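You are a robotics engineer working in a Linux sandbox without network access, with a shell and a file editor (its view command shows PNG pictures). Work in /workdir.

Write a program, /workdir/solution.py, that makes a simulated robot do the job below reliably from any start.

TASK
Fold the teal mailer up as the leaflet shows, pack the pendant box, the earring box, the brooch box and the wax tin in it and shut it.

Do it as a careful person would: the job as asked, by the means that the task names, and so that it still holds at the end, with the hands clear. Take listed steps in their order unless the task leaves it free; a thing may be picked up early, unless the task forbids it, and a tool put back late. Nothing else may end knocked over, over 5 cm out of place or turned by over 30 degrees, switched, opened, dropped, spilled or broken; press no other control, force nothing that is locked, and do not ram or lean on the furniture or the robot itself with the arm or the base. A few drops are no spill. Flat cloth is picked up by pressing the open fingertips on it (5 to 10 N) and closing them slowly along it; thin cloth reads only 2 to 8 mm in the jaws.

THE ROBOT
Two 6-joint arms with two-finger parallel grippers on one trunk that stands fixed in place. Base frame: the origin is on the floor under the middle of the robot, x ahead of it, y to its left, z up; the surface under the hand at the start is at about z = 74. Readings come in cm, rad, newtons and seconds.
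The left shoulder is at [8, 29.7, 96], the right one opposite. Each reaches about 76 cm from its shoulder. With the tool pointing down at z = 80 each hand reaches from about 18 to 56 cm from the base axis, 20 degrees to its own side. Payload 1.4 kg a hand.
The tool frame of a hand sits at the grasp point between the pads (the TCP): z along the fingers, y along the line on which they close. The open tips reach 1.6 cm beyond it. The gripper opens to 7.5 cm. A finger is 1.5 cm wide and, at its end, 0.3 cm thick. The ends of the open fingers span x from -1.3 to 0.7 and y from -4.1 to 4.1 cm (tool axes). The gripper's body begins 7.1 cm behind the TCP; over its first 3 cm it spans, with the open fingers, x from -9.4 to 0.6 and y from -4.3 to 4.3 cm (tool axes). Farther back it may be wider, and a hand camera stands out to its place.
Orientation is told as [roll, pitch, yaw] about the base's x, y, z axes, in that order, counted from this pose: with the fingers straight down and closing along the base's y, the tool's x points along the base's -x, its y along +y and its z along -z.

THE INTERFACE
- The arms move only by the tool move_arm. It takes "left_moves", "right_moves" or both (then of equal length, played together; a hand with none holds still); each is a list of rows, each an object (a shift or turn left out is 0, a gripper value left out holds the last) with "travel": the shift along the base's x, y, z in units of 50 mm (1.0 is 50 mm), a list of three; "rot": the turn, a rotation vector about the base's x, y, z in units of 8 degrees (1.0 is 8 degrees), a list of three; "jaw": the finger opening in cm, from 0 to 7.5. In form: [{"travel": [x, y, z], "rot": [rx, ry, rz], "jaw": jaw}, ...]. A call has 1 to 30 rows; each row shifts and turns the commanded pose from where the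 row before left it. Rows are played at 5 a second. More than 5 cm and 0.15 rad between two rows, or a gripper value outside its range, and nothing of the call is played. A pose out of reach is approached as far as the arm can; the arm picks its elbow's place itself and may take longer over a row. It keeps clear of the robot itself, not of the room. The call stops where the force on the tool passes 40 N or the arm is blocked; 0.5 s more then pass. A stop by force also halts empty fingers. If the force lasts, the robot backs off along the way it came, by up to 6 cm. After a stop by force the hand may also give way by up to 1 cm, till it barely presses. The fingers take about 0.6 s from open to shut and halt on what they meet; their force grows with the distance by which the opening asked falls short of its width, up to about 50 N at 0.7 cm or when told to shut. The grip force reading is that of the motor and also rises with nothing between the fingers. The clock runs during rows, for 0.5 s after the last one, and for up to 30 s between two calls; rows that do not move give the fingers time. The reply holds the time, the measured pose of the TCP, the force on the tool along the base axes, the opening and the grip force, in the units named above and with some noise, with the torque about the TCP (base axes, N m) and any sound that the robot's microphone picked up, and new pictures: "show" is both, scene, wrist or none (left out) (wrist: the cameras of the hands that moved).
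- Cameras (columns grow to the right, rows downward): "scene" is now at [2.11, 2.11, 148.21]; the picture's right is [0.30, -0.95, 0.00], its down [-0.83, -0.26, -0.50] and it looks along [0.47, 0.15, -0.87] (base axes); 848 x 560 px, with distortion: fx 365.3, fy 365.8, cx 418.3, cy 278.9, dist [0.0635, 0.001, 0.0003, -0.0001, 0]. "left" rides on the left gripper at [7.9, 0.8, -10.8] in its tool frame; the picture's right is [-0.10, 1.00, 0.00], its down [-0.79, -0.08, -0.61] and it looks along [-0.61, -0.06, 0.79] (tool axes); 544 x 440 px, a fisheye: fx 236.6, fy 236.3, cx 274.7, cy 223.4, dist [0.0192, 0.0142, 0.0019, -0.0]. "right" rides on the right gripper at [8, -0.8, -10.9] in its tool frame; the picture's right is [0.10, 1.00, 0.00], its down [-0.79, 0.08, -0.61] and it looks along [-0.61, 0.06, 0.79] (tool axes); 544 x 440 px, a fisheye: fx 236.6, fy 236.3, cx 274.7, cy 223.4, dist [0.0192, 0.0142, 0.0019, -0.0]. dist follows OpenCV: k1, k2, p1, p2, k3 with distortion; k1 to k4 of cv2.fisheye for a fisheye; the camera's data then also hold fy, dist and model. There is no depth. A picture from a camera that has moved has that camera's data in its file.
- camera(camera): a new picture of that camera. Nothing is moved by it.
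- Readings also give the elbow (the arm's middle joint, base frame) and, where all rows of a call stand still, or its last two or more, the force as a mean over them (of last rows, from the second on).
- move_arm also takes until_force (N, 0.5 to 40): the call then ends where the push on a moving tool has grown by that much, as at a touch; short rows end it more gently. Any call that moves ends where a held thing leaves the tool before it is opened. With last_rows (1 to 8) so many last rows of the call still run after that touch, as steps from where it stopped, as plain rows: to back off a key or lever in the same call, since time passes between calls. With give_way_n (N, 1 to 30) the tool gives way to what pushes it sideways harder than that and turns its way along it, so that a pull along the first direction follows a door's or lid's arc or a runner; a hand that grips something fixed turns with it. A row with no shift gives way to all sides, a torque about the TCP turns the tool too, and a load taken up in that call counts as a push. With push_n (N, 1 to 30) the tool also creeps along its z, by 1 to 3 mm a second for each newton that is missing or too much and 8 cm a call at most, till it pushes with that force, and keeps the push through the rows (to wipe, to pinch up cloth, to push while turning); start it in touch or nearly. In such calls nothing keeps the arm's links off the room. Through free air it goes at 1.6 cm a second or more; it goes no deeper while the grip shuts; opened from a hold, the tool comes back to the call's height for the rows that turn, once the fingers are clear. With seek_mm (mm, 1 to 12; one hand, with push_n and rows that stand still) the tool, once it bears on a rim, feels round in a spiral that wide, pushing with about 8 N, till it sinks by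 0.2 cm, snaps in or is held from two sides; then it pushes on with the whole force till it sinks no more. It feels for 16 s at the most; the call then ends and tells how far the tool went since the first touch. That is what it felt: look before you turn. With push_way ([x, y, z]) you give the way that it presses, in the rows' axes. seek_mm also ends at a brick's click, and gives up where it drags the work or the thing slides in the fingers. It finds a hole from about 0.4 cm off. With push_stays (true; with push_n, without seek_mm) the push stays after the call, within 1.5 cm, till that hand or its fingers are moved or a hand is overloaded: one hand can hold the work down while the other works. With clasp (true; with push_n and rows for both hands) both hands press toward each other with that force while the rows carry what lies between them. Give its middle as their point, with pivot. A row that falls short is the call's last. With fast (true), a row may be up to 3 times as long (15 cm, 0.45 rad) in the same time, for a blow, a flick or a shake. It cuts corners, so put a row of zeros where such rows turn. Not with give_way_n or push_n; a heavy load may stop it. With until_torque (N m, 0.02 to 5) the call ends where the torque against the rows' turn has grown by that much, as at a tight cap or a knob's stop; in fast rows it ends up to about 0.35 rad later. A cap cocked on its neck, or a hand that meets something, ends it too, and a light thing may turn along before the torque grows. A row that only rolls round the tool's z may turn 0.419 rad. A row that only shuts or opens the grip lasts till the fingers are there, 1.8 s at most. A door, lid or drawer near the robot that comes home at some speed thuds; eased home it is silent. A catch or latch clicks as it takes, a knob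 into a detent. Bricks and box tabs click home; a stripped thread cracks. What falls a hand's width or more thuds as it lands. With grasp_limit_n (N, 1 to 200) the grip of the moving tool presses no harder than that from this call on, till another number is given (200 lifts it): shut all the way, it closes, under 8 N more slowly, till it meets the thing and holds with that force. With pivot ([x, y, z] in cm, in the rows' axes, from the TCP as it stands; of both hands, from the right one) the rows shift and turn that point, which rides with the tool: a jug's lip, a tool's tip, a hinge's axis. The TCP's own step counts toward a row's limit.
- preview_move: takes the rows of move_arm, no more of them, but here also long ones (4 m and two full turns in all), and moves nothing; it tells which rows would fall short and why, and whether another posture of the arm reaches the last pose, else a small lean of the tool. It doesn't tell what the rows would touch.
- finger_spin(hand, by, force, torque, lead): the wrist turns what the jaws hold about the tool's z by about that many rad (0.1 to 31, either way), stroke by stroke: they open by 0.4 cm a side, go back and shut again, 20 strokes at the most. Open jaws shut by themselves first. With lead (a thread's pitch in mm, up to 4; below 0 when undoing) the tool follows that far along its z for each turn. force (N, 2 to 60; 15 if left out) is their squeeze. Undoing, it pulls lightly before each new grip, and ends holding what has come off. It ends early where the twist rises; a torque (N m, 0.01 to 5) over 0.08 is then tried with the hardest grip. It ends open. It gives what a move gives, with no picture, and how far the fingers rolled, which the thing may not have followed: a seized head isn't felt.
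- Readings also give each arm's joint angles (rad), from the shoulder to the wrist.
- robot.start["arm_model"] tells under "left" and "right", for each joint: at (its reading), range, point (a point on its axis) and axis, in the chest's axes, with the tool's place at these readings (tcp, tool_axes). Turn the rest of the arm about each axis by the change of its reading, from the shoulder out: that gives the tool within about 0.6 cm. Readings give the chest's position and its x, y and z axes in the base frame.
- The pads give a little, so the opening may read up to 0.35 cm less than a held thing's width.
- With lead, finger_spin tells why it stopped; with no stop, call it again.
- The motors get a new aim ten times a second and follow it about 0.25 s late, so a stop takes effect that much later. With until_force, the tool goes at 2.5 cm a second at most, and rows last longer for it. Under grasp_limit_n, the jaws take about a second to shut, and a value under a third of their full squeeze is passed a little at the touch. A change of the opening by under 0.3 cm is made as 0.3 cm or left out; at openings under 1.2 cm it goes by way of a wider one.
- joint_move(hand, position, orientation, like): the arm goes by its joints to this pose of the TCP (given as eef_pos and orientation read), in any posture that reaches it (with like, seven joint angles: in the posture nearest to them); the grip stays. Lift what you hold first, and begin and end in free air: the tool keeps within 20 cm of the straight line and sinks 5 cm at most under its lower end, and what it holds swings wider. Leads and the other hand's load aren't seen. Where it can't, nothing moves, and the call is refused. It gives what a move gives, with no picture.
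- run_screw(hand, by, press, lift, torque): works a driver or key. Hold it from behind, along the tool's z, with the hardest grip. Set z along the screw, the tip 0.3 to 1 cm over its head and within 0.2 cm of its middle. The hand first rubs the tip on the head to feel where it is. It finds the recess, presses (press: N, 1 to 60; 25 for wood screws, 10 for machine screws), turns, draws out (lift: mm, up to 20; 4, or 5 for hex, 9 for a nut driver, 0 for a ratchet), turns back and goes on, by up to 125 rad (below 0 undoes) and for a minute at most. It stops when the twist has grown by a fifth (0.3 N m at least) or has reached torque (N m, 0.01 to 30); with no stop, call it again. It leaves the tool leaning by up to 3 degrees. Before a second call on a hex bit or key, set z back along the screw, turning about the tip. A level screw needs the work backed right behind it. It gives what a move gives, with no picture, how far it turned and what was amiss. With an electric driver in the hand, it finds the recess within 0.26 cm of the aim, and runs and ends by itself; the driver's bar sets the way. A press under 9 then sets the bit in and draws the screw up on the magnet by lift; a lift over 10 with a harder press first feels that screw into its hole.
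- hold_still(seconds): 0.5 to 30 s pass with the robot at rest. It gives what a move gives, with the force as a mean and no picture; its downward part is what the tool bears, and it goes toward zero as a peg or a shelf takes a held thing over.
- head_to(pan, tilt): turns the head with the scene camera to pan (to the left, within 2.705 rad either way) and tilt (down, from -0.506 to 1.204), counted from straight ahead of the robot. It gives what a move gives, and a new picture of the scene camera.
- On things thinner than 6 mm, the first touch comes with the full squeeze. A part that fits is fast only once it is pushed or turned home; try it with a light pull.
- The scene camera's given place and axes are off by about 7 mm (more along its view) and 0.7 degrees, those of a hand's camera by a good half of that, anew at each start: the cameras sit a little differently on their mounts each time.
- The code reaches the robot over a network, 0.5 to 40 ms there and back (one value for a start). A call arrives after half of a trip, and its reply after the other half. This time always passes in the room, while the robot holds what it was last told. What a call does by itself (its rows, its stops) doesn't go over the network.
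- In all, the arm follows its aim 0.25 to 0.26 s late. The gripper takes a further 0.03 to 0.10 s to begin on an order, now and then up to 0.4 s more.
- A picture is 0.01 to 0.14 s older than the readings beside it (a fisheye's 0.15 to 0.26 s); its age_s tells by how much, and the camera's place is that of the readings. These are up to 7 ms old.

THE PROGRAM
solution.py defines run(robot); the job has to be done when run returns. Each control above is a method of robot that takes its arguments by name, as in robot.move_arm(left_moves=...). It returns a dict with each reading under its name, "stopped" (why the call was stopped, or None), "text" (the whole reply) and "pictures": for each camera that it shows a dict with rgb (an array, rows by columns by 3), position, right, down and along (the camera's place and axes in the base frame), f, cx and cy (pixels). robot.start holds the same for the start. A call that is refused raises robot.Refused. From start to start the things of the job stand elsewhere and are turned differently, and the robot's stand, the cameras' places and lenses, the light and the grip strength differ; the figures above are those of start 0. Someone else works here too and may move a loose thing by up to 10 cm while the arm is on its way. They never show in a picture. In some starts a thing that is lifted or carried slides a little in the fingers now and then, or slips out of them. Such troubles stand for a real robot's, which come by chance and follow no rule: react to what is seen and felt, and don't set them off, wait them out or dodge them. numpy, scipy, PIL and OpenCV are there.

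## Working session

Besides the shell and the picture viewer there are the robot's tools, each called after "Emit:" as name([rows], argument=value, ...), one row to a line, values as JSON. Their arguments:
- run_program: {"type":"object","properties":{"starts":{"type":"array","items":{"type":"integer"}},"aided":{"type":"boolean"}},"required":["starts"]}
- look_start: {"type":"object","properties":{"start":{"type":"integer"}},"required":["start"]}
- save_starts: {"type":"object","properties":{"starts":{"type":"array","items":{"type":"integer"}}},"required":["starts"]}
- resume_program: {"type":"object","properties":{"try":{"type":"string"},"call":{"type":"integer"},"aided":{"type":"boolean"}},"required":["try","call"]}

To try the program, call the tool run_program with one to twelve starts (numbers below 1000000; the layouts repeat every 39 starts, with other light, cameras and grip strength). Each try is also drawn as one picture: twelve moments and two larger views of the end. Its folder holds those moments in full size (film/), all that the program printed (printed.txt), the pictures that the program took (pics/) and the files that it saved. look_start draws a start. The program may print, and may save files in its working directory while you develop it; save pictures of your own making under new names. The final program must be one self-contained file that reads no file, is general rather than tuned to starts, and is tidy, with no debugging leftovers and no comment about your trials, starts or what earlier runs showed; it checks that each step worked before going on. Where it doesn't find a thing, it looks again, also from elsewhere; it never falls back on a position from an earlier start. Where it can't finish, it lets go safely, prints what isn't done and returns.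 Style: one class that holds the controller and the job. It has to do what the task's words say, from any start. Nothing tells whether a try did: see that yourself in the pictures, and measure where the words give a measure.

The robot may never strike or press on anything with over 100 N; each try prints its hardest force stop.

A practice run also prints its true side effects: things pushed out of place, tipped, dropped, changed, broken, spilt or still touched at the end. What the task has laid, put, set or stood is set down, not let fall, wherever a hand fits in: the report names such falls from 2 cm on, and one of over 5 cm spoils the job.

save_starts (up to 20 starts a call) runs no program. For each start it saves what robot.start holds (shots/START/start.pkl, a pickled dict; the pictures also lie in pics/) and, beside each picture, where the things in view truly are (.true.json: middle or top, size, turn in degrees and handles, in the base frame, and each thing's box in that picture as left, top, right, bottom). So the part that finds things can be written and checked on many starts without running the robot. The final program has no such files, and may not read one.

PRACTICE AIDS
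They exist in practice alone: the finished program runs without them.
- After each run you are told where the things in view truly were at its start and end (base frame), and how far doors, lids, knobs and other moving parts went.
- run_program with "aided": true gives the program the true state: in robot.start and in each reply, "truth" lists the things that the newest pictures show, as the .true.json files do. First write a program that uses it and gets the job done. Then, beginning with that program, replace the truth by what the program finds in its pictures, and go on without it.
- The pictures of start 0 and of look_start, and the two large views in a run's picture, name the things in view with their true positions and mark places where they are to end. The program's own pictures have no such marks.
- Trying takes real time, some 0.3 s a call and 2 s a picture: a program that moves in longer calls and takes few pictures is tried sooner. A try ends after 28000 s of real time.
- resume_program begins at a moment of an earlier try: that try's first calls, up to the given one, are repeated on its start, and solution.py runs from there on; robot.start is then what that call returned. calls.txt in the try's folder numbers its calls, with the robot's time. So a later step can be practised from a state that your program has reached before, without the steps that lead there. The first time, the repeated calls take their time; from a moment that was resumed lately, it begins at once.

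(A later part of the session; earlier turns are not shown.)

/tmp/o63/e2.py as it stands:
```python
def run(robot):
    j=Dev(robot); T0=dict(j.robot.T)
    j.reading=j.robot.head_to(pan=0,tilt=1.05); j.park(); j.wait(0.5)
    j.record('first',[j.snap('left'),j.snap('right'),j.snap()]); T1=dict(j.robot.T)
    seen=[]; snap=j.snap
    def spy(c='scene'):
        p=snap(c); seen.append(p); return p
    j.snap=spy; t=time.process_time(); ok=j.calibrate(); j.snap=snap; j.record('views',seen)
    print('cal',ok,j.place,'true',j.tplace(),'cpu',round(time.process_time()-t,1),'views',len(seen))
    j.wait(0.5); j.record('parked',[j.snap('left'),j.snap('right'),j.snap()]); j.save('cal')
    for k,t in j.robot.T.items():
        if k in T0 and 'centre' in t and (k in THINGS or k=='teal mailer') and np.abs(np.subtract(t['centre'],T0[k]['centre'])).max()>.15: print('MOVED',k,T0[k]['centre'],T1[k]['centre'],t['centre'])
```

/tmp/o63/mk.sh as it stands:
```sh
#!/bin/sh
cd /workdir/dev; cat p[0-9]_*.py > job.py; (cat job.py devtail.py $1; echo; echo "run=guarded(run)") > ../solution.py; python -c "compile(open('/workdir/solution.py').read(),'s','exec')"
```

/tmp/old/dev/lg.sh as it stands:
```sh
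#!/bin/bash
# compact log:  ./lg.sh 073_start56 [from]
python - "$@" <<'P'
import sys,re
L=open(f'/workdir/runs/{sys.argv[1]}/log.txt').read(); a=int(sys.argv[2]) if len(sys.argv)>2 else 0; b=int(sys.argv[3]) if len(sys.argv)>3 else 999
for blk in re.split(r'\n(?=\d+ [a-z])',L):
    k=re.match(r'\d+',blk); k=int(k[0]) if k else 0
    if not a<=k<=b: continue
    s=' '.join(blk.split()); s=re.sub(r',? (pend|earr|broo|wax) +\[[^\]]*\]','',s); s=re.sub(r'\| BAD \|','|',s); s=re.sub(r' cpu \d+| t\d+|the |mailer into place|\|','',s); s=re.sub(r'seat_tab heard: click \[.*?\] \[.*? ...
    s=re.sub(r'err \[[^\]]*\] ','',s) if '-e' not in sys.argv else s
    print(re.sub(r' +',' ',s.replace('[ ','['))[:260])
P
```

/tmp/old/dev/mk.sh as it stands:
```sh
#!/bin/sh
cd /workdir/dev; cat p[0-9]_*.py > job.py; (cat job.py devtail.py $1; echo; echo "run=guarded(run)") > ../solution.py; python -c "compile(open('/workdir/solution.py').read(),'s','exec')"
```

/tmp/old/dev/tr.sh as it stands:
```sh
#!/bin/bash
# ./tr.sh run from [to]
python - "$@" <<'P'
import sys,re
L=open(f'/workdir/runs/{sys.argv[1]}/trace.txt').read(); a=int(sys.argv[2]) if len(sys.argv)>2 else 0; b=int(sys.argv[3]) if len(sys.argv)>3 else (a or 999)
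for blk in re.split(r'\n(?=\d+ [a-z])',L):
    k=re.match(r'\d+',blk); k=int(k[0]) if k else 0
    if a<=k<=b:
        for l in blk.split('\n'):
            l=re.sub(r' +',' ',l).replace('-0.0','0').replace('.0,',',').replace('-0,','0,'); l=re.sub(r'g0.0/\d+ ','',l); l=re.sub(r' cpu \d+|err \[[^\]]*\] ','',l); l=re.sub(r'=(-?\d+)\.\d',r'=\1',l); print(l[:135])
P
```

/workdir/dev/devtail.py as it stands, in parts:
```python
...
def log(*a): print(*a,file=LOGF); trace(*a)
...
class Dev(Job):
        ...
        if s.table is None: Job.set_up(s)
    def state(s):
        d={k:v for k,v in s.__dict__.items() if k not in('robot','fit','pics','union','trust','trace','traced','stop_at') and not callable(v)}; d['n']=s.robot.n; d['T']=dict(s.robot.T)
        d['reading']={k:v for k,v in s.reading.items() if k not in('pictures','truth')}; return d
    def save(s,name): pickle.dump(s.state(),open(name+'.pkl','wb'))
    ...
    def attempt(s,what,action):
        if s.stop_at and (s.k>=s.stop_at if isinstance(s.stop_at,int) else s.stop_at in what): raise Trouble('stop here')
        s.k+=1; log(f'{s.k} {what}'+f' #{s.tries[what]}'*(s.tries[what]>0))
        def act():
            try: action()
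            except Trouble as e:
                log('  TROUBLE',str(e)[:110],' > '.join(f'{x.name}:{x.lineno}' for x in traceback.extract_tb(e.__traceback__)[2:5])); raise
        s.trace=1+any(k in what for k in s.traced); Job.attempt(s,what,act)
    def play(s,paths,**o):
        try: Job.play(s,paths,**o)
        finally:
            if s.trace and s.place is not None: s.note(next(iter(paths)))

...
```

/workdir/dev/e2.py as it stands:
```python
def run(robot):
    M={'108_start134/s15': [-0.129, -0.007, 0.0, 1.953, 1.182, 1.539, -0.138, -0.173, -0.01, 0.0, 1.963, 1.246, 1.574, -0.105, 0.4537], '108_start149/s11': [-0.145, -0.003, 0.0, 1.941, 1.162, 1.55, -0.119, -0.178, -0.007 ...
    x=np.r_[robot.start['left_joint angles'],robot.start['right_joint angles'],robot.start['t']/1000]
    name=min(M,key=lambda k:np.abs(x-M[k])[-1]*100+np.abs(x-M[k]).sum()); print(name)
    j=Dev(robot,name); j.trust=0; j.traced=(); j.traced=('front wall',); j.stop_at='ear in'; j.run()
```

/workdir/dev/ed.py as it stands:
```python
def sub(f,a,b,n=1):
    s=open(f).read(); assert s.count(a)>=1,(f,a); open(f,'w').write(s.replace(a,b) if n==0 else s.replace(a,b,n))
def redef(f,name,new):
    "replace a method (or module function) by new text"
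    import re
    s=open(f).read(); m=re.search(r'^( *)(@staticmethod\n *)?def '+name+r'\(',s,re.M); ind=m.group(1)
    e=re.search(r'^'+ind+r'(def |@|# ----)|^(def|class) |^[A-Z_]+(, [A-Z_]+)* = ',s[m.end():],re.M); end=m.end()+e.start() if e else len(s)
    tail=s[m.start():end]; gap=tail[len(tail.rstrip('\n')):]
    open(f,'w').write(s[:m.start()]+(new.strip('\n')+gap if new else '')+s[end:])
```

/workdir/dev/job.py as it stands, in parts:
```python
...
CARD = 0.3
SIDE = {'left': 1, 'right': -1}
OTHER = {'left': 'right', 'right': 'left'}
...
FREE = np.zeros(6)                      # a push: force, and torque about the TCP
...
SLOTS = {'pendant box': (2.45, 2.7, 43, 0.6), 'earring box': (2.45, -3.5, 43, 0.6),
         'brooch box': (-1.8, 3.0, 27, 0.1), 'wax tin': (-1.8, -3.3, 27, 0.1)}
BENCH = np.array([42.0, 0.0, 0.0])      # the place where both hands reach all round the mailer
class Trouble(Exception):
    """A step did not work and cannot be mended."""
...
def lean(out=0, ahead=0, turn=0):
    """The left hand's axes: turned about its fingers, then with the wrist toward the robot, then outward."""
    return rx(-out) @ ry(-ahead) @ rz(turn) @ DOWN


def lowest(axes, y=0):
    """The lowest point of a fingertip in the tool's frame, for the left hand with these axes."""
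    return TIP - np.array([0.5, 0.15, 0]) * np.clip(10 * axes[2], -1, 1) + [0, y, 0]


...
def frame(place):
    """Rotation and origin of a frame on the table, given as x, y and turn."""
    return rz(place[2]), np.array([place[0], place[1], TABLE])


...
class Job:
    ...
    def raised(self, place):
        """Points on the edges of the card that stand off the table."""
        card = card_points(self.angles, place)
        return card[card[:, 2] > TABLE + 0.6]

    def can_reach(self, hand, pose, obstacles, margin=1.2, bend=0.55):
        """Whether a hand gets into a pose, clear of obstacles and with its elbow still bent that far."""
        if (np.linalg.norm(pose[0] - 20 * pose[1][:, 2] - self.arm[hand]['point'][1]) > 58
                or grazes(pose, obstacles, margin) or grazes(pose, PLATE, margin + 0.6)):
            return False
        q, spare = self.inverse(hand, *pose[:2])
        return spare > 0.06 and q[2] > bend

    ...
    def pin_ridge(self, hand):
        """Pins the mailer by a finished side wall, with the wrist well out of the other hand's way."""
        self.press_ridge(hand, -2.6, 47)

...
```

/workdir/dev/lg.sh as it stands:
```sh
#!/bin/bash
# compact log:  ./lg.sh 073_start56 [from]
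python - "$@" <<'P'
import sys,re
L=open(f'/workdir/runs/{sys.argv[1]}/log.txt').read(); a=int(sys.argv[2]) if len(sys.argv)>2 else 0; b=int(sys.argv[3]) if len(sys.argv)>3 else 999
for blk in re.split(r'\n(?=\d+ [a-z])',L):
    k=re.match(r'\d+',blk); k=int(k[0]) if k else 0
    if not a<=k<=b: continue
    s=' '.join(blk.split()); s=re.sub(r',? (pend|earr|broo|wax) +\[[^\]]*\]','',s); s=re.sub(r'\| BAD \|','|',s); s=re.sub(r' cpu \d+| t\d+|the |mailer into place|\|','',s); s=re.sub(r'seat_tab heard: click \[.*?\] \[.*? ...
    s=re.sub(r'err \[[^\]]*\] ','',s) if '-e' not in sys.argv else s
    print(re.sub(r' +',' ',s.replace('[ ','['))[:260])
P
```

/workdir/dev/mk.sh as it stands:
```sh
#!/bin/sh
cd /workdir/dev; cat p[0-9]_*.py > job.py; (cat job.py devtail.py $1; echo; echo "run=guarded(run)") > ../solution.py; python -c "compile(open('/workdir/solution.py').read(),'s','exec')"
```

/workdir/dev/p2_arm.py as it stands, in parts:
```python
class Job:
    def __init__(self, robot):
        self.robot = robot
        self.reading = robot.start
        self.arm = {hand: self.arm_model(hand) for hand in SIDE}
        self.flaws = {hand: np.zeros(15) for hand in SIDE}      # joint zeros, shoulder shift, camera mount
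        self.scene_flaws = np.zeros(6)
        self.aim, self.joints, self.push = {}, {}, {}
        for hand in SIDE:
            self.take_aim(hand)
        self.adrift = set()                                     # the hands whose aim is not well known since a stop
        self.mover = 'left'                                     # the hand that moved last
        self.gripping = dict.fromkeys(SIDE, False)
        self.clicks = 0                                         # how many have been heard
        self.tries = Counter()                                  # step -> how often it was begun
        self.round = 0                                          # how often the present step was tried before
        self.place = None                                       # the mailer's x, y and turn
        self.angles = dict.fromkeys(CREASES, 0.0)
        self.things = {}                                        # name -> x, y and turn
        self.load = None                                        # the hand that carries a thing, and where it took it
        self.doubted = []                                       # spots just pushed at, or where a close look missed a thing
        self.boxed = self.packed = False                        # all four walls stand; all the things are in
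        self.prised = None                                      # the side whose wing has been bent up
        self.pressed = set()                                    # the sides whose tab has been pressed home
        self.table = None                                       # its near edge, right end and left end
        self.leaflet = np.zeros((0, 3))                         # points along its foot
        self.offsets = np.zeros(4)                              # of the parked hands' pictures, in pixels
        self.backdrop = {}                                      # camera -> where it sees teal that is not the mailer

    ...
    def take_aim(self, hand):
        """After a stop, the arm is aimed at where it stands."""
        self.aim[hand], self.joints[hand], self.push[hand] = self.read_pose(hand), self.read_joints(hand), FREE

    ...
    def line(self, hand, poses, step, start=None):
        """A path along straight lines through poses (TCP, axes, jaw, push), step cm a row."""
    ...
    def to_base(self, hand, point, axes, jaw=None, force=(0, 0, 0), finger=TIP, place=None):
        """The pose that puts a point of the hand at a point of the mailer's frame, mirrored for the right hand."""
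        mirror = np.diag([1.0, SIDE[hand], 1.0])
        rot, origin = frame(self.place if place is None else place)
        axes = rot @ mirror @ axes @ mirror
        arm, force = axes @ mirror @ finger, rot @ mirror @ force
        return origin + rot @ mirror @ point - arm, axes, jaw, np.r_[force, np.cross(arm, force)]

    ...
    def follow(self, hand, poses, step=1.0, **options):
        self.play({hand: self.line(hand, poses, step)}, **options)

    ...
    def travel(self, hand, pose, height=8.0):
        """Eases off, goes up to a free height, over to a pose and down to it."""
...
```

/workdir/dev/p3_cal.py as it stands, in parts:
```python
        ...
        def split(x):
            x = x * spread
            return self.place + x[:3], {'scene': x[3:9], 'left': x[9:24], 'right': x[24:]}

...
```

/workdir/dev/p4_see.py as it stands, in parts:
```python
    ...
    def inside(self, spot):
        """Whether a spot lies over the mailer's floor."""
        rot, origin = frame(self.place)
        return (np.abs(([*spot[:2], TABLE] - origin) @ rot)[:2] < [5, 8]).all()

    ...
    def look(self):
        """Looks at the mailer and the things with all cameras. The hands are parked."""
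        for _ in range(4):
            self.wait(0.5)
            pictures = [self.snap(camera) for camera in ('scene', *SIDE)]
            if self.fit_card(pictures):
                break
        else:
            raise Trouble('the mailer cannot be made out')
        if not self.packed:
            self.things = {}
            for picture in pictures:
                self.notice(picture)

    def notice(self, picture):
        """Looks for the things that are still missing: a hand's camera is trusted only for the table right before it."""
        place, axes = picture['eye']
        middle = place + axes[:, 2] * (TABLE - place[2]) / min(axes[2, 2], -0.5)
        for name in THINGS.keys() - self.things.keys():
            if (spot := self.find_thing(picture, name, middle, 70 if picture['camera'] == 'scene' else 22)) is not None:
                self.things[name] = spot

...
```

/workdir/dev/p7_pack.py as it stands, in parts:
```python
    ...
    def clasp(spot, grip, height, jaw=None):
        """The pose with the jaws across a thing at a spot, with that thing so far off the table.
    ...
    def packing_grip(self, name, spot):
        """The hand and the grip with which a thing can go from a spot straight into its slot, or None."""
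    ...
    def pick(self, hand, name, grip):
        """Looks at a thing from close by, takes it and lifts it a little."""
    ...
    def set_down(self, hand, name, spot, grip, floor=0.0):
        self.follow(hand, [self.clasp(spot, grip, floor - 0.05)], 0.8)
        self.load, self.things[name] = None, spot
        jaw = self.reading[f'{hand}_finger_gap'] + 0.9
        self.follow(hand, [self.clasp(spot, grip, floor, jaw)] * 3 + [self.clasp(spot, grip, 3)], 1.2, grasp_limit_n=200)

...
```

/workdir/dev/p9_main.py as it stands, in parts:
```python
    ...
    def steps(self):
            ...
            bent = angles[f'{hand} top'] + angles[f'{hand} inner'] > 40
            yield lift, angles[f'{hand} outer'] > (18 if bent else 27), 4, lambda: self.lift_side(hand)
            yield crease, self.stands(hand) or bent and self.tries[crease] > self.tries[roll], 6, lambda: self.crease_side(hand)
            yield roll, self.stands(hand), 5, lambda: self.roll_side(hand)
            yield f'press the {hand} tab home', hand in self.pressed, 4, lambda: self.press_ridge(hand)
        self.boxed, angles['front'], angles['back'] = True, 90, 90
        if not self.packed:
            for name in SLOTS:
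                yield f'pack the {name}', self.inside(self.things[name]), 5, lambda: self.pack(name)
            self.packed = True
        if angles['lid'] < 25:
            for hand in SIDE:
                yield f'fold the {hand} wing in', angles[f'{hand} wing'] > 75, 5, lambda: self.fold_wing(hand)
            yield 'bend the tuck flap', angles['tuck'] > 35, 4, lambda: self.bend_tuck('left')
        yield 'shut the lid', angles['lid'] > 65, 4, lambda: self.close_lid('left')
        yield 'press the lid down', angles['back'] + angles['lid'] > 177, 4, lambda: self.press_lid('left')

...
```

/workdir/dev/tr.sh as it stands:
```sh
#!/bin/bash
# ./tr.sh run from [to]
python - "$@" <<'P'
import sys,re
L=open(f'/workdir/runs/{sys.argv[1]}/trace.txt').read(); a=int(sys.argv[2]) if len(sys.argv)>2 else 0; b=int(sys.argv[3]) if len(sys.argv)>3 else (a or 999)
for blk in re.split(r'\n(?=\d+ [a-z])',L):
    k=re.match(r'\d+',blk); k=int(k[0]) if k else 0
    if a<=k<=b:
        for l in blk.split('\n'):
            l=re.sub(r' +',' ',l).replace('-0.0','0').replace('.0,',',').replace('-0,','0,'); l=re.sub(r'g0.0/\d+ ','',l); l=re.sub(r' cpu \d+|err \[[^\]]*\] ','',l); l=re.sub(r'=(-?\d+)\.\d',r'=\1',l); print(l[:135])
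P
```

```bash
cd /workdir/runs; grep -l "pack the" */log.txt | wc -l; grep -H "left the tool" */log.txt | grep -v TROUBLE | grep -E "pack|set_|pick" | cut -c1-110; echo; for r in 108_* 103_*; do python - $r <<'P'
import re,sys
L=open(f'{sys.argv[1]}/log.txt').read()
b=[x for x in re.split(r'\n(?=\d+ [a-z])',L) if re.match(r'\d+ pack the wax',x)]
if b: print(sys.argv[1], re.findall(r'(?:pend|earr|broo|wax) +(?:\[[^\]]*\]|none)',b[-1].split('\n')[-1] if 'BAD' in b[-1].split('\n')[-1] else b[-1]))
P
done
```

```text
30
070_start17/log.txt:  [459] pick stopped in row 3 (right hand): the held thing left the tool; the commanded po
071_start17/log.txt:  [471] pick stopped in row 3 (right hand): the held thing left the tool; the commanded po
072_start17/log.txt:  [462] pick stopped in row 3 (right hand): the held thing left the tool; the commanded po
072_start17/log.txt:  [476] pick stopped in row 3 (right hand): the held thing left the tool; the commanded po
085_start74/log.txt:  [78] set_aside stopped in row 9 (right hand): the held thing left the tool; the commande
085_start74/log.txt:  [92] pick stopped in row 4 (right hand): the held thing left the tool; the commanded pos
085_start74/log.txt:  [122] set_aside stopped in row 9 (left hand): the held thing left the tool; the commande
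108_start143/log.txt:  [558] pack stopped in row 10 (left hand): the held thing left the tool; the commanded p
108_start143/log.txt:  [588] pack stopped in row 15 (left hand): the held thing left the tool; the commanded p
108_start143/log.txt:  [665] pack stopped in row 5 (left hand): the held thing left the tool; the commanded po

108_start118 ['pend [ 0.6 -0.4 -8.6]', 'wax  [1.2 0.  0. ]']
108_start122 ['pend [ 0.8  0.  -3.8]', 'wax  [1. 0. 0.]']
108_start126 ['wax  [1.2 0.1 0. ]']
108_start129 ['pend [ 0.7  0.1 -0.7]', 'wax  [1. 0. 0.]']
108_start134 ['pend [ 1.2  0.4 -2.7]', 'wax  [1.4 0.2 0. ]']
108_start137 ['wax  [0.9 0.1 0. ]']
108_start140 ['wax  [ 1.5 -0.1  0. ]']
108_start143 ['wax  [ 1. -0.  0.]']
108_start149 ['pend [ 1.2  0.3 -1.1]', 'wax  [1.  0.2 0. ]']
108_start150 ['pend [ 0.9 -0.1 -0.4]', 'wax  [ 0.8 -0.   0. ]']
108_start155 ['pend [ 0.6  0.  -1.1]', 'wax  [ 1.4 -0.1  0. ]']
103_start117 ['pend [0.9 0.1 1.7]', 'wax  [ 0.7 -0.   0. ]']
103_start121 ['wax  [ 1.4 -0.1  0. ]']
103_start130 ['earr [-1.1  0.2 89.4]', 'wax  [ 1.3 -0.1  0. ]']
103_start133 ['pend [ 0.8  0.1 -0.7]', 'earr [-1.2  0.1 88. ]', 'wax  [1.7 0.  0. ]']
```

```bash
cd /workdir/dev; python - <<'P'
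from ed import *
redef('p7_pack.py','pack','''    def slot(self, name):
        """The x and y of a thing's slot."""
        rot, origin = frame(self.place)
        return (origin + rot @ [*SLOTS[name][:2], 0])[:2]

    def pack(self, name):
        """Carries a thing over the side wall and sets it down in its slot."""
        if not self.packing_grip(name, self.things[name]):
            return self.nudge(name, [BENCH[0], np.copysign(31, self.things[name][1])])
        hand, grip = self.packing_grip(name, self.things[name])
        self.pick(hand, name, grip)
        slot = np.r_[self.slot(name), self.place[2] - grip[0]]
        gate, over = np.r_[self.place[:2] + [-3, 20 * SIDE[hand]], slot[2]], slot - [0.6, 0, 0]
        self.follow(hand, [self.clasp(at, grip, height) for at, height in ((gate, 3.3), (gate, 8), (over, 8), (slot, 4))], 2)
        self.set_down(hand, name, slot, grip, CARD)
        self.stowed[name] = slot
        self.follow(hand, [self.clasp(over, grip, 7), self.clasp(gate, grip, 7)], 2)

    def nudge(self, name, goal):
        """Draws a thing that the jaws cannot get at toward a goal, with a fingertip on its lid."""
        spot = self.things[name][:2]
        heading = (goal - spot) / np.linalg.norm(goal - spot)
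        way = spot - 0.3 * heading, spot + min(8, np.linalg.norm(goal - spot)) * heading
        obstacles = np.vstack([self.obstacles(name), self.raised(self.place)])
        hands = sorted(SIDE, key=lambda hand: -SIDE[hand] * (spot[1] - self.place[1]))
        for hand, turn, ahead, out in product(hands, (0, -90, -45, 45), (20, 30, 10, 42), (0, 15, 30)):
            axes = lean(out, ahead, turn)
            over, start, end = (self.to_base(hand, [x, SIDE[hand] * y, z], axes, 0, finger=lowest(axes), place=(0, 0, 0))
                                for (x, y), z in ((way[0], 4.5), (way[0], 2.5), (way[1], 2.5)))
            if all(self.can_reach(hand, pose, obstacles, 0.6) for pose in (start, end)):
                break
        else:
            raise Trouble(f'no hand gets at the {name}')
        if self.inside(spot):
            self.pin_ridge(OTHER[hand])
        self.travel(hand, over, 9)
        path = [(self.joints[hand], 0, FREE)] * 12 + self.line(hand, [(over[0] + end[0] - start[0], *end[1:])], 0.5)
        self.play({hand: path}, push_n=5, push_way=[0, 0, -1])
        self.take_aim(hand)
        self.adrift.add(hand)
''')
sub('p9_main.py',"""                yield f'pack the {name}', self.inside(self.things[name]), 5, lambda: self.pack(name)
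""","""                yield f'pack the {name}', self.inside(self.things[name]), 8, lambda: self.pack(name)
                mend = f'put the fallen {name} in its place'
                placed = name in self.stowed or np.linalg.norm(self.things[name][:2] - self.slot(name)) < 1 + self.tries[mend] / 2
                yield mend, placed, 6, lambda: self.nudge(name, self.slot(name))
""")
sub('p2_arm.py',"""        self.load = None                                        # the hand that carries""","""        self.stowed = {}                                        # the same, of those that have been set down in the mailer
        self.load = None                                        # the hand that carries""")
sub('p4_see.py',"""            for picture in pictures:
                self.notice(picture)
""","""            for picture in pictures:
                self.notice(picture)
            self.things = self.stowed | self.things         # in the mailer, one thing may hide another
""")
sub('devtail.py',"    def state(s):","""    drops={}
    def pack(s,name):
        if name not in s.drops or not s.packing_grip(name,s.things[name]): return Job.pack(s,name)
        hand,grip=s.packing_grip(name,s.things[name]); s.pick(hand,name,grip)
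        slot=np.r_[s.slot(name),s.place[2]-grip[0]]; gate,over=np.r_[s.place[:2]+[-3,20*SIDE[hand]],slot[2]],slot-[.6,0,0]
        v=s.drops[name]*SIDE[hand]+s.place[1]; s.drops={k:x for k,x in s.drops.items() if k!=name}; at=gate+(over-gate)*(v-gate[1])/(over-gate)[1]
        s.follow(hand,[s.clasp(a,grip,h) for a,h in((gate,3.3),(gate,8),(at,8))],2); s.load=None
        s.follow(hand,[s.clasp(at,grip,8,7.5)]*3,grasp_limit_n=200); raise Trouble('let fall on purpose')
    def state(s):""")
sub('devtail.py',"'traced','stop_at')","'traced','stop_at','drops')")
P
cat mkm.py mkr.sh; grep -n "pack the pendant" ../runs/108_start{118,122,140,155}/log.txt; ./lg.sh 108_start118 | tail -12 | cut -c1-150
```

```text
# python mkm.py "extra" run/sNN ... : one resume program for several moments; prints the calls
import sys,pickle,os
M={}
for s in sys.argv[2:]:
    d=pickle.load(open(f'/workdir/runs/{s}.pkl','rb')); M[s]=list(d['reading']['left_joint angles'])+list(d['reading']['right_joint angles'])+[d['reading']['t']/1000]; print(s.split('/')[0],d['n'],'k',d['k'])
open('e2.py','w').write(f'''def run(robot):
    M={M!r}
    x=np.r_[robot.start['left_joint angles'],robot.start['right_joint angles'],robot.start['t']/1000]
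    name=min(M,key=lambda k:np.abs(x-M[k])[-1]*100+np.abs(x-M[k]).sum()); print(name)
    j=Dev(robot,name); j.trust=0; j.traced=(); {sys.argv[1]}; j.run()
''')
os.system('./mk.sh e2.py')
#!/bin/bash
# ./mkr.sh 067_start17/s26 [extra python]
cat > e2.py <<EOF
def run(robot):
    j=Dev(robot,'$1'); j.trust=0; j.traced=(); ${2:-pass}; j.run()
EOF
./mk.sh e2.py
../runs/108_start118/log.txt:49:22 pack the pendant box
../runs/108_start122/log.txt:52:22 pack the pendant box
../runs/108_start140/log.txt:48:22 pack the pendant box
../runs/108_start155/log.txt:52:24 pack the pendant box
20 roll right wall in [486] click [502] P[43.4 -1.5 -0.4] RfrontE=89 RbackE=89 Router=90 Rtop=81 Rinner=98 BAD Rtop 90/81, Linner 94/86, Rinner 90/98 
21 press right tab home [510] P[43.4 -1.5 -0.5] Rtop=94 Rinner=85 BAD Linner 93/86 fit 0.019
22 pack pendant box wrist pendant box was [44.5 30.7 90.9] got [44.3 30.7 90.3] true [45. 30.5 -90. ] [526] P[43.4 -1.5 -0.5] BAD Linner 93/86 fit 0.0
23 pack earring box wrist earring box was [48.3 -31.1 88.7] got [47.9 -31.2 91.1] true [47.7 -31.1 -90. ] [542] P[43.8 -1.3 1.3] BAD Linner 93/86 fit 
24 draw [551] P[42.8 -0. 0.2] BAD Linner 93/86 fit 0.023
25 pack brooch box wrist brooch box was [38.2 -30.9 89.7] got [37.9 -31. 90.6] true [37.7 -30.8 90. ] [567] P[42.8 -0. 0.1] BAD Linner 93/86 fit 0.022
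26 pack wax tin wrist wax tin was [53.9 31.8 -56.1] got [53.8 31.8 44.8] true [54.3 31.4 -29. ] [583] P[42.8 -0. 0. ] BAD Linner 93/86 fit 0.021
27 fold left wing in [621] P[43.1 -0. -0.4] Lwing=88 BAD Linner 93/86 fit 0.025
28 fold right wing in [659] P[42.8 0.8 -0.9] lid=8? Lwing=78 Rwing=22 BAD Linner 93/87 fit 0.027
29 fold right wing in #1 [697] P[43. 0.4 -0.1] lid=4? Ltop=92 Linner=87 Rwing=86 BAD Linner 93/87 fit 0.024
30 bend tuck flap [722] P[42.9 0.4 -0.2] tuck=46 BAD Linner 93/88 fit 0.023
31 shut lid [775] P[41.9 0.6 1.6] lid=91 tuck=88 Lwing=89 Rwing=89 BAD Linner 93/88 fit 0.041
```

```bash
cd /workdir/dev; cat > /tmp/x.txt <<'E'
j.traced=('fallen',); j.stop_at='wing in'; j.drops={'118':{'pendant box':5.0,'earring box':7.3,'brooch box':10.5,'wax tin':6.5},'122':{'pendant box':7.0,'earring box':9.0,'brooch box':4.5,'wax tin':10},'140':{'pendant box':9.2,'earring box':5.5,'brooch box':6.5,'wax tin':8},'155':{'pendant box':11.5,'brooch box':7.8,'wax tin':4}}[name[9:12]]
E
python mkm.py "$(cat /tmp/x.txt)" 108_start118/s21 108_start122/s21 108_start140/s21 108_start155/s23
```

```text
108_start118 510 k 21
108_start122 475 k 21
108_start140 500 k 21
108_start155 474 k 23
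```

Emit:
resume_program(try="108_start118", call=510, aided=true)

```text
start 118: the program ran to its end; ended at 1105 s after 146 calls; force stops 0; side effects: pendant box was dropped, not set down; pendant box was let fall 7 cm into its place; picture: runs/116_start118/film.png
truly, at the start (base frame, cm): teal mailer middle [37.6, 3.3, 74.1], turned -102.0 degrees; pendant box middle [67.6, 23.7, 74.9], turned -159.0 degrees; teal mailer inside top [38.0, 3.2, 74.3], turned -102.0 degrees; earring box middle [47.9, -14.1, 74.9], turned -72.0 degrees; brooch box middle [60.6, -19.2, 74.9], turned 78.0 degrees; wax tin middle [53.5, 31.0, 74.8], turned -30.0 degrees; teal mailer right outer wall middle [35.2, -8.0, 74.1], turned to -0.0 degrees (shut 90.0, open 0.0); teal mailer right wall top middle [34.6, -10.9, 74.1], turned to -0.0 degrees (shut 90.0, open 0.0); teal mailer right front ear middle [27.9, -5.6, 74.1], turned to -0.0 degrees (shut 90.0, open 0.0); teal mailer right inner wall middle [34.0, -13.7, 74.1], turned to -0.0 degrees (shut 90.0, open 0.0); teal mailer right back ear middle [42.9, -8.8, 74.1], turned to 0.0 degrees (shut 90.0, open 0.0); teal mailer front wall middle [30.0, 4.9, 74.1], turned to 0.0 degrees (shut 90.0, open 0.0); teal mailer back wall middle [45.3, 1.6, 74.1], turned to -0.0 degrees (shut 90.0, open 0.0); teal mailer right lid wing middle [50.8, -9.4, 74.1], turned to 0.0 degrees (shut 90.0, open 0.0); teal mailer lid middle [52.7, 0.0, 74.1], turned to -0.0 degrees (shut 90.0, open 0.0); teal mailer left front ear middle [32.4, 15.4, 74.1], turned to -0.0 degrees (shut 90.0, open 0.0)
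truly, at the end (base frame, cm): teal mailer middle [41.8, -0.7, 74.1], turned -91.0 degrees; pendant box middle [44.1, 2.9, 75.2], turned -91.0 degrees; teal mailer inside top [42.2, -0.7, 74.3], turned -91.0 degrees; earring box middle [44.3, -4.4, 75.2], turned -90.0 degrees; brooch box middle [40.2, 2.1, 75.2], turned -92.0 degrees; wax tin middle [39.8, -4.2, 75.1], turned 0.0 degrees; teal mailer right lid wing middle [46.7, -10.4, 84.5], turned to 0.0 degrees (shut 90.0, open 0.0); teal mailer right wall top middle [41.6, -9.2, 79.4], turned to 94.3 degrees (shut 90.0, open 0.0); teal mailer left lid wing middle [46.6, 8.8, 84.5], turned to 12.3 degrees (shut 90.0, open 0.0); teal mailer left wall top middle [41.9, 7.8, 79.4], turned to 93.2 degrees (shut 90.0, open 0.0); teal mailer right outer wall middle [41.6, -9.6, 76.8], turned to 89.5 degrees (shut 90.0, open 0.0); teal mailer left outer wall middle [41.9, 8.2, 76.8], turned to 89.5 degrees (shut 90.0, open 0.0); teal mailer right inner wall middle [41.6, -8.8, 76.8], turned to 84.9 degrees (shut 90.0, open 0.0); teal mailer left inner wall middle [41.9, 7.4, 76.8], turned to 86.0 degrees (shut 90.0, open 0.0); teal mailer tuck flap middle [46.7, -0.8, 91.7], turned to -0.8 degrees (shut 90.0, open 0.0); teal mailer front wall middle [36.6, -0.6, 76.8], turned to 89.7 degrees (shut 90.0, open 0.0)
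truly, parts that move: teal mailer right outer wall turns from 90 (shut) to 0 (open) degrees: -0 at the start, -0 to 90.5 on the way, 89.5 at the end; teal mailer right wall top turns from 90 (shut) to 0 (open) degrees: -0 at the start, -0 to 101.5 on the way, 94.3 at the end; teal mailer right front ear turns from 90 (shut) to 0 (open) degrees: -0 at the start, -13.9 to 137.1 on the way, 89.4 at the end; teal mailer right inner wall turns from 90 (shut) to 0 (open) degrees: -0 at the start, -0 to 108.8 on the way, 84.9 at the end; teal mailer right back ear turns from 90 (shut) to 0 (open) degrees: 0 at the start, -7.4 to 138.2 on the way, 89.4 at the end; teal mailer front wall turns from 90 (shut) to 0 (open) degrees: 0 at the start, -0.1 to 141.4 on the way, 89.7 at the end; teal mailer back wall turns from 90 (shut) to 0 (open) degrees: -0 at the start, -0.1 to 89.5 on the way, 89.5 at the end; teal mailer right lid wing turns from 90 (shut) to 0 (open) degrees: 0 at the start, 0 to 0 on the way, 0 at the end
108_start118/s21
While trying to pack the pendant box: let fall on purpose.
While trying to put the fallen pendant box in its place: a move was cut short (out of reach).
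While trying to pack the earring box: a move was cut short (stopped in row 8 (right hand): the held thing left the tool; the commanded pose is now the measured one).
While trying to pack the brooch box: let fall on purpose.
While trying to pack the wax tin: a move was cut short (stopped in row 15 (left hand): the held thing left the tool; the commanded pose is now the measured one).
Not done: fold the left wing in, and all that follows it (stop here).
```

```bash
cd /workdir/dev; r=$(ls ../runs | tail -1); ./tr.sh $r 1 60 | grep -v -E "pick|wrist|set_do|let_go" | cut -c1-200
```

```text
22 pack the pendant box
 511 travel l 0.6,32.1,8.1 e0,-0.1,0.1 g7.5/0 F-1,0,1 
 518 pack l 0.9,4.8,8.8 e-0.1,-0.3,0.0 g5.5/16 F-2,3,0 
 519 pack l 1,4.7,8.7 e0,-0.3,0 g7.5/0 F0,-1,0 
 TROUBLE let fall on purpose pack:1695
 [524] t884 P[43.4 -1.5 -0.4] | | BAD Linner 93/86 | fit 0.019
23 put the fallen pendant box in its place
 526 travel r -2.7,6.4,7.3 e0.1,-0.1,0.1 g3.0/0 F0,1,0 Rtop=94 Rinner=84
 528 bear r -2.8,6.6,5.8 e0,0.1,-0.3 g3.0/0 F-1,1,7 
 530 bear r -3,6.6,5.6 e-0.2,0.1,-0.5 g3.0/0 F1,1,16 
 532 travel l 1.2,4.8,4.7 e-0.1,-0.4,0.1 F0,0,2 o -2.9,6.6,5.6 F0,0,17 
 [533] nudge left hand out of reach, approached as far as the arm can: row 17 (row 17: the arm would meet the robot's body; short by 0.
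 534 nudge l 2.1,3.7,2.1 e0,0,0.0 F-3,4,4 o -2.9,6.6,5.6 F2,1,15 
 TROUBLE a move was cut short (out of reach) nudge:1440 > play:1775 > play:438
 [540] t912 P[43.4 -1.5 -0.5] | | BAD Linner 93/86 | fit 0.019
24 pack the earring box
 541 travel r 4.9,29.4,8.0 e0.1,-0.1,0.0 g6.2/0 F-1,0,2 
 [548] pack stopped in row 8 (right hand): the held thing left the tool; the commanded pose is now the measured one [0.3, 0, -1.3] [-0.
 548 pack r -3,20.2,4.7 e0,0,0.0 g2.5/0 F0,1,0 
 TROUBLE a move was cut short (stopped in row 8 (right hand): the held thing left the tool; the commanded pose is now t pack:1694 > fol
 [555] t933 P[43.4 -1.5 -0.6] | | BAD Linner 93/86 | fit 0.019
25 pack the earring box #1
 556 travel r -0.2,23.5,8.0 e0.1,0,0 g6.2/0 F1,0,1 
 563 pack r 2.2,3.7,4.7 e0,0.2,0 g4.0/17 F1,0,0 
 566 pack r -2.9,20.2,7.6 e0.1,0.2,-0.2 g4.8/0 F1,1,-1 
 [571] t961 P[43.4 -1.7 -0. ] | | BAD Linner 93/86 | fit 0.019
26 draw the mailer into place
 572 travel r -4.8,3.2,3.6 e0.3,0.2,0.0 g3.0/0 F0,0,1 
 573 hold_f r -4.9,3.2,3.5 e0.2,0.2,-0.1 g0.3/30 F0,0,-0 42.7 -2.1 -1.0
 574 drag r -4.8,3.3,3.5 e0.4,0.3,0 g0.3/29 F2,-1,3 41.8 -0.7 -1.0
 [580] t977 P[42.8 -0.3 -0.1] | | BAD Linner 93/86 | fit 0.019
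27 pack the brooch box
 581 travel r -4,30.8,8.0 e0.2,0.1,0 g7.0/0 F0,0,-0 
 588 pack r -2.3,10.7,8.6 e0.1,0.2,0 g4.8/15 F-2,-1,-1 
 589 pack r -2.2,10.7,8.6 e0.2,0.1,0.0 g7.5/0 F-1,0,-0 
 TROUBLE let fall on purpose pack:1695
 [594] t1000 P[42.8 -0.3 -0.1] | | BAD Linner 93/86 | fit 0.019
28 lay the things ready #3
 595 travel r -1.8,16.3,8.2 e0.1,0.1,0.2 g7.0/0 F-1,-1,-1 
 602 set_as r -4.1,30.9,3.6 e0.2,0.2,-0.3 g4.8/16 F0,0,-2 
 [609] t1022 P[42.8 -0.3 -0. ] | front=90? Linner=93? Rinner=90? | fit 0.019
29 pack the brooch box #1
 610 travel r -4.1,31,8.1 e0.2,0.2,0.1 g7.0/0 F0,-1,2 
 617 pack r -1.5,-2.9,4.5 e0,0.1,-0.1 g4.8/16 F0,-1,1 
 620 pack r -2.4,20.2,7.5 e0.2,0.2,-0.1 g5.7/0 F3,1,-1 
 [625] t1051 P[42.8 -0.3 -0.1] | Linner=86 Rinner=85 | BAD Linner 93/86, pend [0.8 0.3 4.1] | fit 0.019
30 pack the wax tin
 626 travel l 11.2,32.3,8.2 e-0.2,0.2,0.2 g6.0/0 F-2,0,1 
 [633] pack stopped in row 15 (left hand): the held thing left the tool; the commanded pose is now the measured one [-1.4, 0.8, -0.1] [
 633 pack l -2.5,16.5,8.6 e0,0,0 F-1,1,-0 
 TROUBLE a move was cut short (stopped in row 15 (left hand): the held thing left the tool; the commanded pose is now t pack:1694 > fol
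 [640] t1076 P[42.8 -0.3 -0.1] | | BAD Linner 93/86, pend [0.8 0.4 5.1] | fit 0.019
31 pack the wax tin #1
 641 travel l -3.9,22.6,8.2 e-0.2,0,0.2 g6.0/0 F1,1,1 
 648 pack l -1.5,-3.5,4.8 e-0.1,-0.2,0.2 g3.7/14 F0,0,1 
 651 pack l -2.8,20.1,7.6 e-0.1,0.1,0 g4.6/0 F1,0,0 
 [656] t1105 P[42.8 -0.3 -0.1] | | BAD Linner 93/86, pend [0.9 0.3 3.1], wax [1.6 0. 0. ] | fit 0.019
```

```bash
cd /workdir/dev; cat > /tmp/x.txt <<'E'
j.drops={'118':{'pendant box':6.5,'earring box':7.3,'brooch box':8.2,'wax tin':9},'122':{'pendant box':7.6,'earring box':8.8,'brooch box':6.3,'wax tin':7.3},'140':{'pendant box':9.2,'earring box':6.5,'brooch box':9.8,'wax tin':8}}[name[9:12]]; j.run=lambda:[j.attempt('drop '+n,lambda:j.pack(n)) for n in SLOTS]
E
python mkm.py "$(cat /tmp/x.txt)" 108_start118/s21 108_start122/s21 108_start140/s21
```

```text
108_start118 510 k 21
108_start122 475 k 21
108_start140 500 k 21
```

Emit:
resume_program(try="108_start118", call=510, aided=true)

```text
start 118: the program ran to its end; ended at 964 s after 56 calls; force stops 0; side effects: pendant box was dropped, not set down; earring box was dropped, not set down; pendant box was let fall 7 cm into its place; earring box was let fall 6 cm into its place; brooch box was let fall 4 cm into its place; picture: runs/117_start118/film.png
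truly, at the start (base frame, cm): teal mailer middle [37.6, 3.3, 74.1], turned -102.0 degrees; pendant box middle [67.6, 23.7, 74.9], turned -159.0 degrees; teal mailer inside top [38.0, 3.2, 74.3], turned -102.0 degrees; earring box middle [47.9, -14.1, 74.9], turned -72.0 degrees; brooch box middle [60.6, -19.2, 74.9], turned 78.0 degrees; wax tin middle [53.5, 31.0, 74.8], turned -30.0 degrees; teal mailer right outer wall middle [35.2, -8.0, 74.1], turned to -0.0 degrees (shut 90.0, open 0.0); teal mailer right wall top middle [34.6, -10.9, 74.1], turned to -0.0 degrees (shut 90.0, open 0.0); teal mailer right front ear middle [27.9, -5.6, 74.1], turned to -0.0 degrees (shut 90.0, open 0.0); teal mailer right inner wall middle [34.0, -13.7, 74.1], turned to -0.0 degrees (shut 90.0, open 0.0); teal mailer right back ear middle [42.9, -8.8, 74.1], turned to 0.0 degrees (shut 90.0, open 0.0); teal mailer front wall middle [30.0, 4.9, 74.1], turned to 0.0 degrees (shut 90.0, open 0.0); teal mailer back wall middle [45.3, 1.6, 74.1], turned to -0.0 degrees (shut 90.0, open 0.0); teal mailer right lid wing middle [50.8, -9.4, 74.1], turned to 0.0 degrees (shut 90.0, open 0.0); teal mailer lid middle [52.7, 0.0, 74.1], turned to -0.0 degrees (shut 90.0, open 0.0); teal mailer left front ear middle [32.4, 15.4, 74.1], turned to -0.0 degrees (shut 90.0, open 0.0)
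truly, at the end (base frame, cm): teal mailer middle [42.4, -1.9, 74.1], turned -92.0 degrees; pendant box middle [43.3, -1.7, 75.2], turned 89.0 degrees; teal mailer inside top [42.8, -1.9, 74.3], turned -92.0 degrees; earring box middle [43.4, -5.9, 76.2], turned 87.0 degrees; brooch box middle [40.5, -8.9, 76.7], turned 125.0 degrees; wax tin middle [39.8, 6.8, 80.4], turned -30.0 degrees; teal mailer right lid wing middle [47.3, -11.6, 84.5], turned to 0.0 degrees (shut 90.0, open 0.0); teal mailer right wall top middle [42.2, -10.4, 79.4], turned to 94.4 degrees (shut 90.0, open 0.0); teal mailer right outer wall middle [42.2, -10.8, 76.8], turned to 89.5 degrees (shut 90.0, open 0.0); teal mailer right inner wall middle [42.2, -10.0, 76.8], turned to 84.8 degrees (shut 90.0, open 0.0); teal mailer left lid wing middle [47.4, 7.5, 84.5], turned to 12.3 degrees (shut 90.0, open 0.0); teal mailer left wall top middle [42.6, 6.6, 79.4], turned to 93.3 degrees (shut 90.0, open 0.0); teal mailer left outer wall middle [42.6, 6.9, 76.8], turned to 89.5 degrees (shut 90.0, open 0.0); teal mailer left inner wall middle [42.6, 6.2, 76.8], turned to 85.9 degrees (shut 90.0, open 0.0); teal mailer tuck flap middle [47.4, -2.0, 91.7], turned to -0.8 degrees (shut 90.0, open 0.0); teal mailer front wall middle [37.2, -1.8, 76.8], turned to 89.4 degrees (shut 90.0, open 0.0)
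truly, parts that move: teal mailer right outer wall turns from 90 (shut) to 0 (open) degrees: -0 at the start, -0 to 89.5 on the way, 89.5 at the end; teal mailer right wall top turns from 90 (shut) to 0 (open) degrees: -0 at the start, -0 to 94.4 on the way, 94.4 at the end; teal mailer right front ear turns from 90 (shut) to 0 (open) degrees: -0 at the start, -0 to -0 on the way, -0 at the end; teal mailer right inner wall turns from 90 (shut) to 0 (open) degrees: -0 at the start, -0 to 84.8 on the way, 84.8 at the end; teal mailer right back ear turns from 90 (shut) to 0 (open) degrees: 0 at the start, 0 to 89.4 on the way, 89.4 at the end; teal mailer front wall turns from 90 (shut) to 0 (open) degrees: 0 at the start, 0 to 89.4 on the way, 89.4 at the end; teal mailer back wall turns from 90 (shut) to 0 (open) degrees: -0 at the start, -0 to 89.4 on the way, 89.4 at the end; teal mailer right lid wing turns from 90 (shut) to 0 (open) degrees: 0 at the start, 0 to 0 on the way, 0 at the end
108_start118/s21
While trying to drop pendant box: let fall on purpose.
While trying to drop earring box: let fall on purpose.
While trying to drop brooch box: let fall on purpose.
While trying to drop wax tin: let fall on purpose.
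```

Emit:
resume_program(try="108_start122", call=475, aided=true)

```text
start 122: the program ran to its end; ended at 934 s after 56 calls; force stops 0; side effects: pendant box was dropped, not set down; earring box was dropped, not set down; brooch box was dropped, not set down; wax tin was dropped, not set down; pendant box was let fall 6 cm into its place; earring box was let fall 7 cm into its place; picture: runs/118_start122/film.png
truly, at the start (base frame, cm): teal mailer middle [44.4, -5.0, 74.1], turned -74.0 degrees; pendant box middle [61.9, 18.3, 74.9], turned -108.0 degrees; teal mailer inside top [44.8, -4.9, 74.3], turned -74.0 degrees; earring box middle [66.7, -18.6, 74.9], turned -125.0 degrees; brooch box middle [54.9, -29.5, 74.9], turned -48.0 degrees; wax tin middle [42.9, 25.8, 74.8], turned -141.0 degrees; teal mailer left front ear middle [34.1, 3.2, 74.1], turned to -0.0 degrees (shut 90.0, open 0.0); teal mailer left inner wall middle [39.7, 11.7, 74.1], turned to -0.0 degrees (shut 90.0, open 0.0); teal mailer left wall top middle [40.5, 8.9, 74.1], turned to -0.0 degrees (shut 90.0, open 0.0); teal mailer front wall middle [36.9, -7.1, 74.1], turned to 0.0 degrees (shut 90.0, open 0.0); teal mailer right front ear middle [39.9, -17.4, 74.1], turned to -0.0 degrees (shut 90.0, open 0.0); teal mailer left outer wall middle [41.3, 6.0, 74.1], turned to -0.0 degrees (shut 90.0, open 0.0); teal mailer right outer wall middle [47.5, -16.1, 74.1], turned to -0.0 degrees (shut 90.0, open 0.0); teal mailer right wall top middle [48.3, -19.0, 74.1], turned to -0.0 degrees (shut 90.0, open 0.0); teal mailer left back ear middle [48.9, 7.3, 74.1], turned to 0.0 degrees (shut 90.0, open 0.0); teal mailer right inner wall middle [49.1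, -21.8, 74.1], turned to -0.0 degrees (shut 90.0, open 0.0)
truly, at the end (base frame, cm): teal mailer middle [42.6, -0.6, 74.1], turned -91.0 degrees; pendant box middle [43.7, 1.9, 75.2], turned 90.0 degrees; teal mailer inside top [43.0, -0.6, 74.3], turned -91.0 degrees; earring box middle [43.1, -15.4, 74.9], turned 87.0 degrees; brooch box middle [39.8, -1.8, 75.2], turned 88.0 degrees; wax tin middle [39.5, 2.3, 76.2], turned 146.0 degrees; teal mailer left lid wing middle [47.4, 9.0, 84.5], turned to 11.8 degrees (shut 90.0, open 0.0); teal mailer left wall top middle [42.7, 8.0, 79.4], turned to 93.2 degrees (shut 90.0, open 0.0); teal mailer right lid wing middle [47.6, -10.2, 84.5], turned to 0.2 degrees (shut 90.0, open 0.0); teal mailer right wall top middle [42.5, -9.1, 79.4], turned to 94.3 degrees (shut 90.0, open 0.0); teal mailer left outer wall middle [42.7, 8.3, 76.8], turned to 89.5 degrees (shut 90.0, open 0.0); teal mailer left inner wall middle [42.7, 7.6, 76.8], turned to 86.1 degrees (shut 90.0, open 0.0); teal mailer right outer wall middle [42.5, -9.4, 76.8], turned to 89.5 degrees (shut 90.0, open 0.0); teal mailer right inner wall middle [42.5, -8.7, 76.8], turned to 84.9 degrees (shut 90.0, open 0.0); teal mailer tuck flap middle [47.5, -0.6, 91.7], turned to -0.9 degrees (shut 90.0, open 0.0); teal mailer front wall middle [37.4, -0.5, 76.8], turned to 89.3 degrees (shut 90.0, open 0.0)
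truly, parts that move: teal mailer left front ear turns from 90 (shut) to 0 (open) degrees: -0 at the start, -10.4 to 139 on the way, 89.4 at the end; teal mailer left inner wall turns from 90 (shut) to 0 (open) degrees: -0 at the start, -4.3 to 111.3 on the way, 86.1 at the end; teal mailer left wall top turns from 90 (shut) to 0 (open) degrees: -0 at the start, -0 to 106.2 on the way, 93.2 at the end; teal mailer front wall turns from 90 (shut) to 0 (open) degrees: 0 at the start, 0 to 139.7 on the way, 89.3 at the end; teal mailer right front ear turns from 90 (shut) to 0 (open) degrees: -0 at the start, -10.4 to 139.5 on the way, 89.4 at the end; teal mailer left outer wall turns from 90 (shut) to 0 (open) degrees: -0 at the start, -0 to 90.1 on the way, 89.5 at the end; teal mailer right outer wall turns from 90 (shut) to 0 (open) degrees: -0 at the start, -0 to 90.5 on the way, 89.5 at the end; teal mailer right wall top turns from 90 (shut) to 0 (open) degrees: -0 at the start, -0 to 106.5 on the way, 94.3 at the end
108_start122/s21
While trying to drop pendant box: let fall on purpose.
While trying to drop earring box: let fall on purpose.
While trying to drop brooch box: let fall on purpose.
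While trying to drop wax tin: let fall on purpose.
```

```bash
cd /workdir/dev; ./lg.sh 117_start118 -e | cut -c1-120; grep -h BAD ../runs/117_start118/log.txt ../runs/118_start122/log.txt | cut -c1-220; python - <<'P'
from PIL import Image
import glob
out=Image.new('RGB',(1500,1000))
for j,r in enumerate(('117_start118','118_start122')):
    f=sorted(glob.glob(f'/workdir/runs/{r}/pics/*scene.png'))[-1]; out.paste(Image.open(f).crop((340,170,520,310)).resize((640,498),Image.LANCZOS),(0,500*j))
    for k,h in enumerate(('left','right')):
        f=sorted(glob.glob(f'/workdir/runs/{r}/pics/*{h}.png'))[-1]; out.paste(Image.open(f).crop((330,60,544,308) if k==0 else (0,60,214,308)).resize((428,496),Image.LANCZOS),(640+430*k,500*j))
out.save('/workdir/v.png')
P
```

```text
   [524] t883 P[43.4 -1.5 -0.5] err [ 0.2  0.1 -0.1] |  | BAD Linner 93/86, earr [0.6 0.1 0.4] | fit 0.019 cpu 4
   [538] t908 P[43.4 -1.5 -0.5] err [ 0.2  0.1 -0.2] |  | BAD Rinner 18/85, pend [0.1 0.8 2.8], earr [ 0.6  0.2 -9.4] | fit 0.019 cpu 8
   [552] t935 P[43.4 -1.5 -0.5] err [ 0.2  0.1 -0.1] | RfrontE=99? RbackE=95? | BAD Rtop 68/94, Rinner 4/85, broo [ 2.4  1.4 41. ] | fit 0.019 cpu 7
   [566] t964 P[43.4 -1.4 -0.5] err [ 0.3  0.1 -0.1] | LfrontE=78? RfrontE=106? RbackE=90? | BAD Rtop 55/94, Rinner 3/85, pend [0.1 0.9 2.1], earr [  0.6   0.1 -11.4], broo [  2.5   1.5 -59. ], wax  [3.  0.7 0. ] | fit 0
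   [489] t861 P[42.3  0.5  0.8] err [-0.   0.1 -0.1] | LfrontE=90? | BAD Rinner 90/85, pend none, earr [ 0.8  0.1 -2.1], broo [ 0.7 -0.2 -0.7], wax  [-0.8  0.1  0. ] | fit 0.020 cpu 4
   [503] t885 P[42.3  0.5  0.8] err [-0.   0.  -0.1] |  | BAD Rinner 90/85, pend none, broo [ 0.7 -0.2 -0.9], wax  [-0.8  0.1  0. ] | fit 0.020 cpu 4
   [517] t910 P[42.3  0.5  0.9] err [ 0.  0. -0.] | LfrontE=93? | BAD Linner 92/86, Rinner 92/85, pend [ 0.2  0.4 29.2], wax  [-0.8  0.1  0. ] | fit 0.020 cpu 4
   [531] t933 P[42.3  0.5  0.9] err [ 0.   0.1 -0. ] |  | BAD Linner 93/86, Rinner 93/85, wax  none, pend [0.1 0.3 8.8] | fit 0.020 cpu 4Traceback (most recent call last):
  File "<stdin>", line 2, in <module>
ValueError: invalid literal for int() with base 10: '-e'
```

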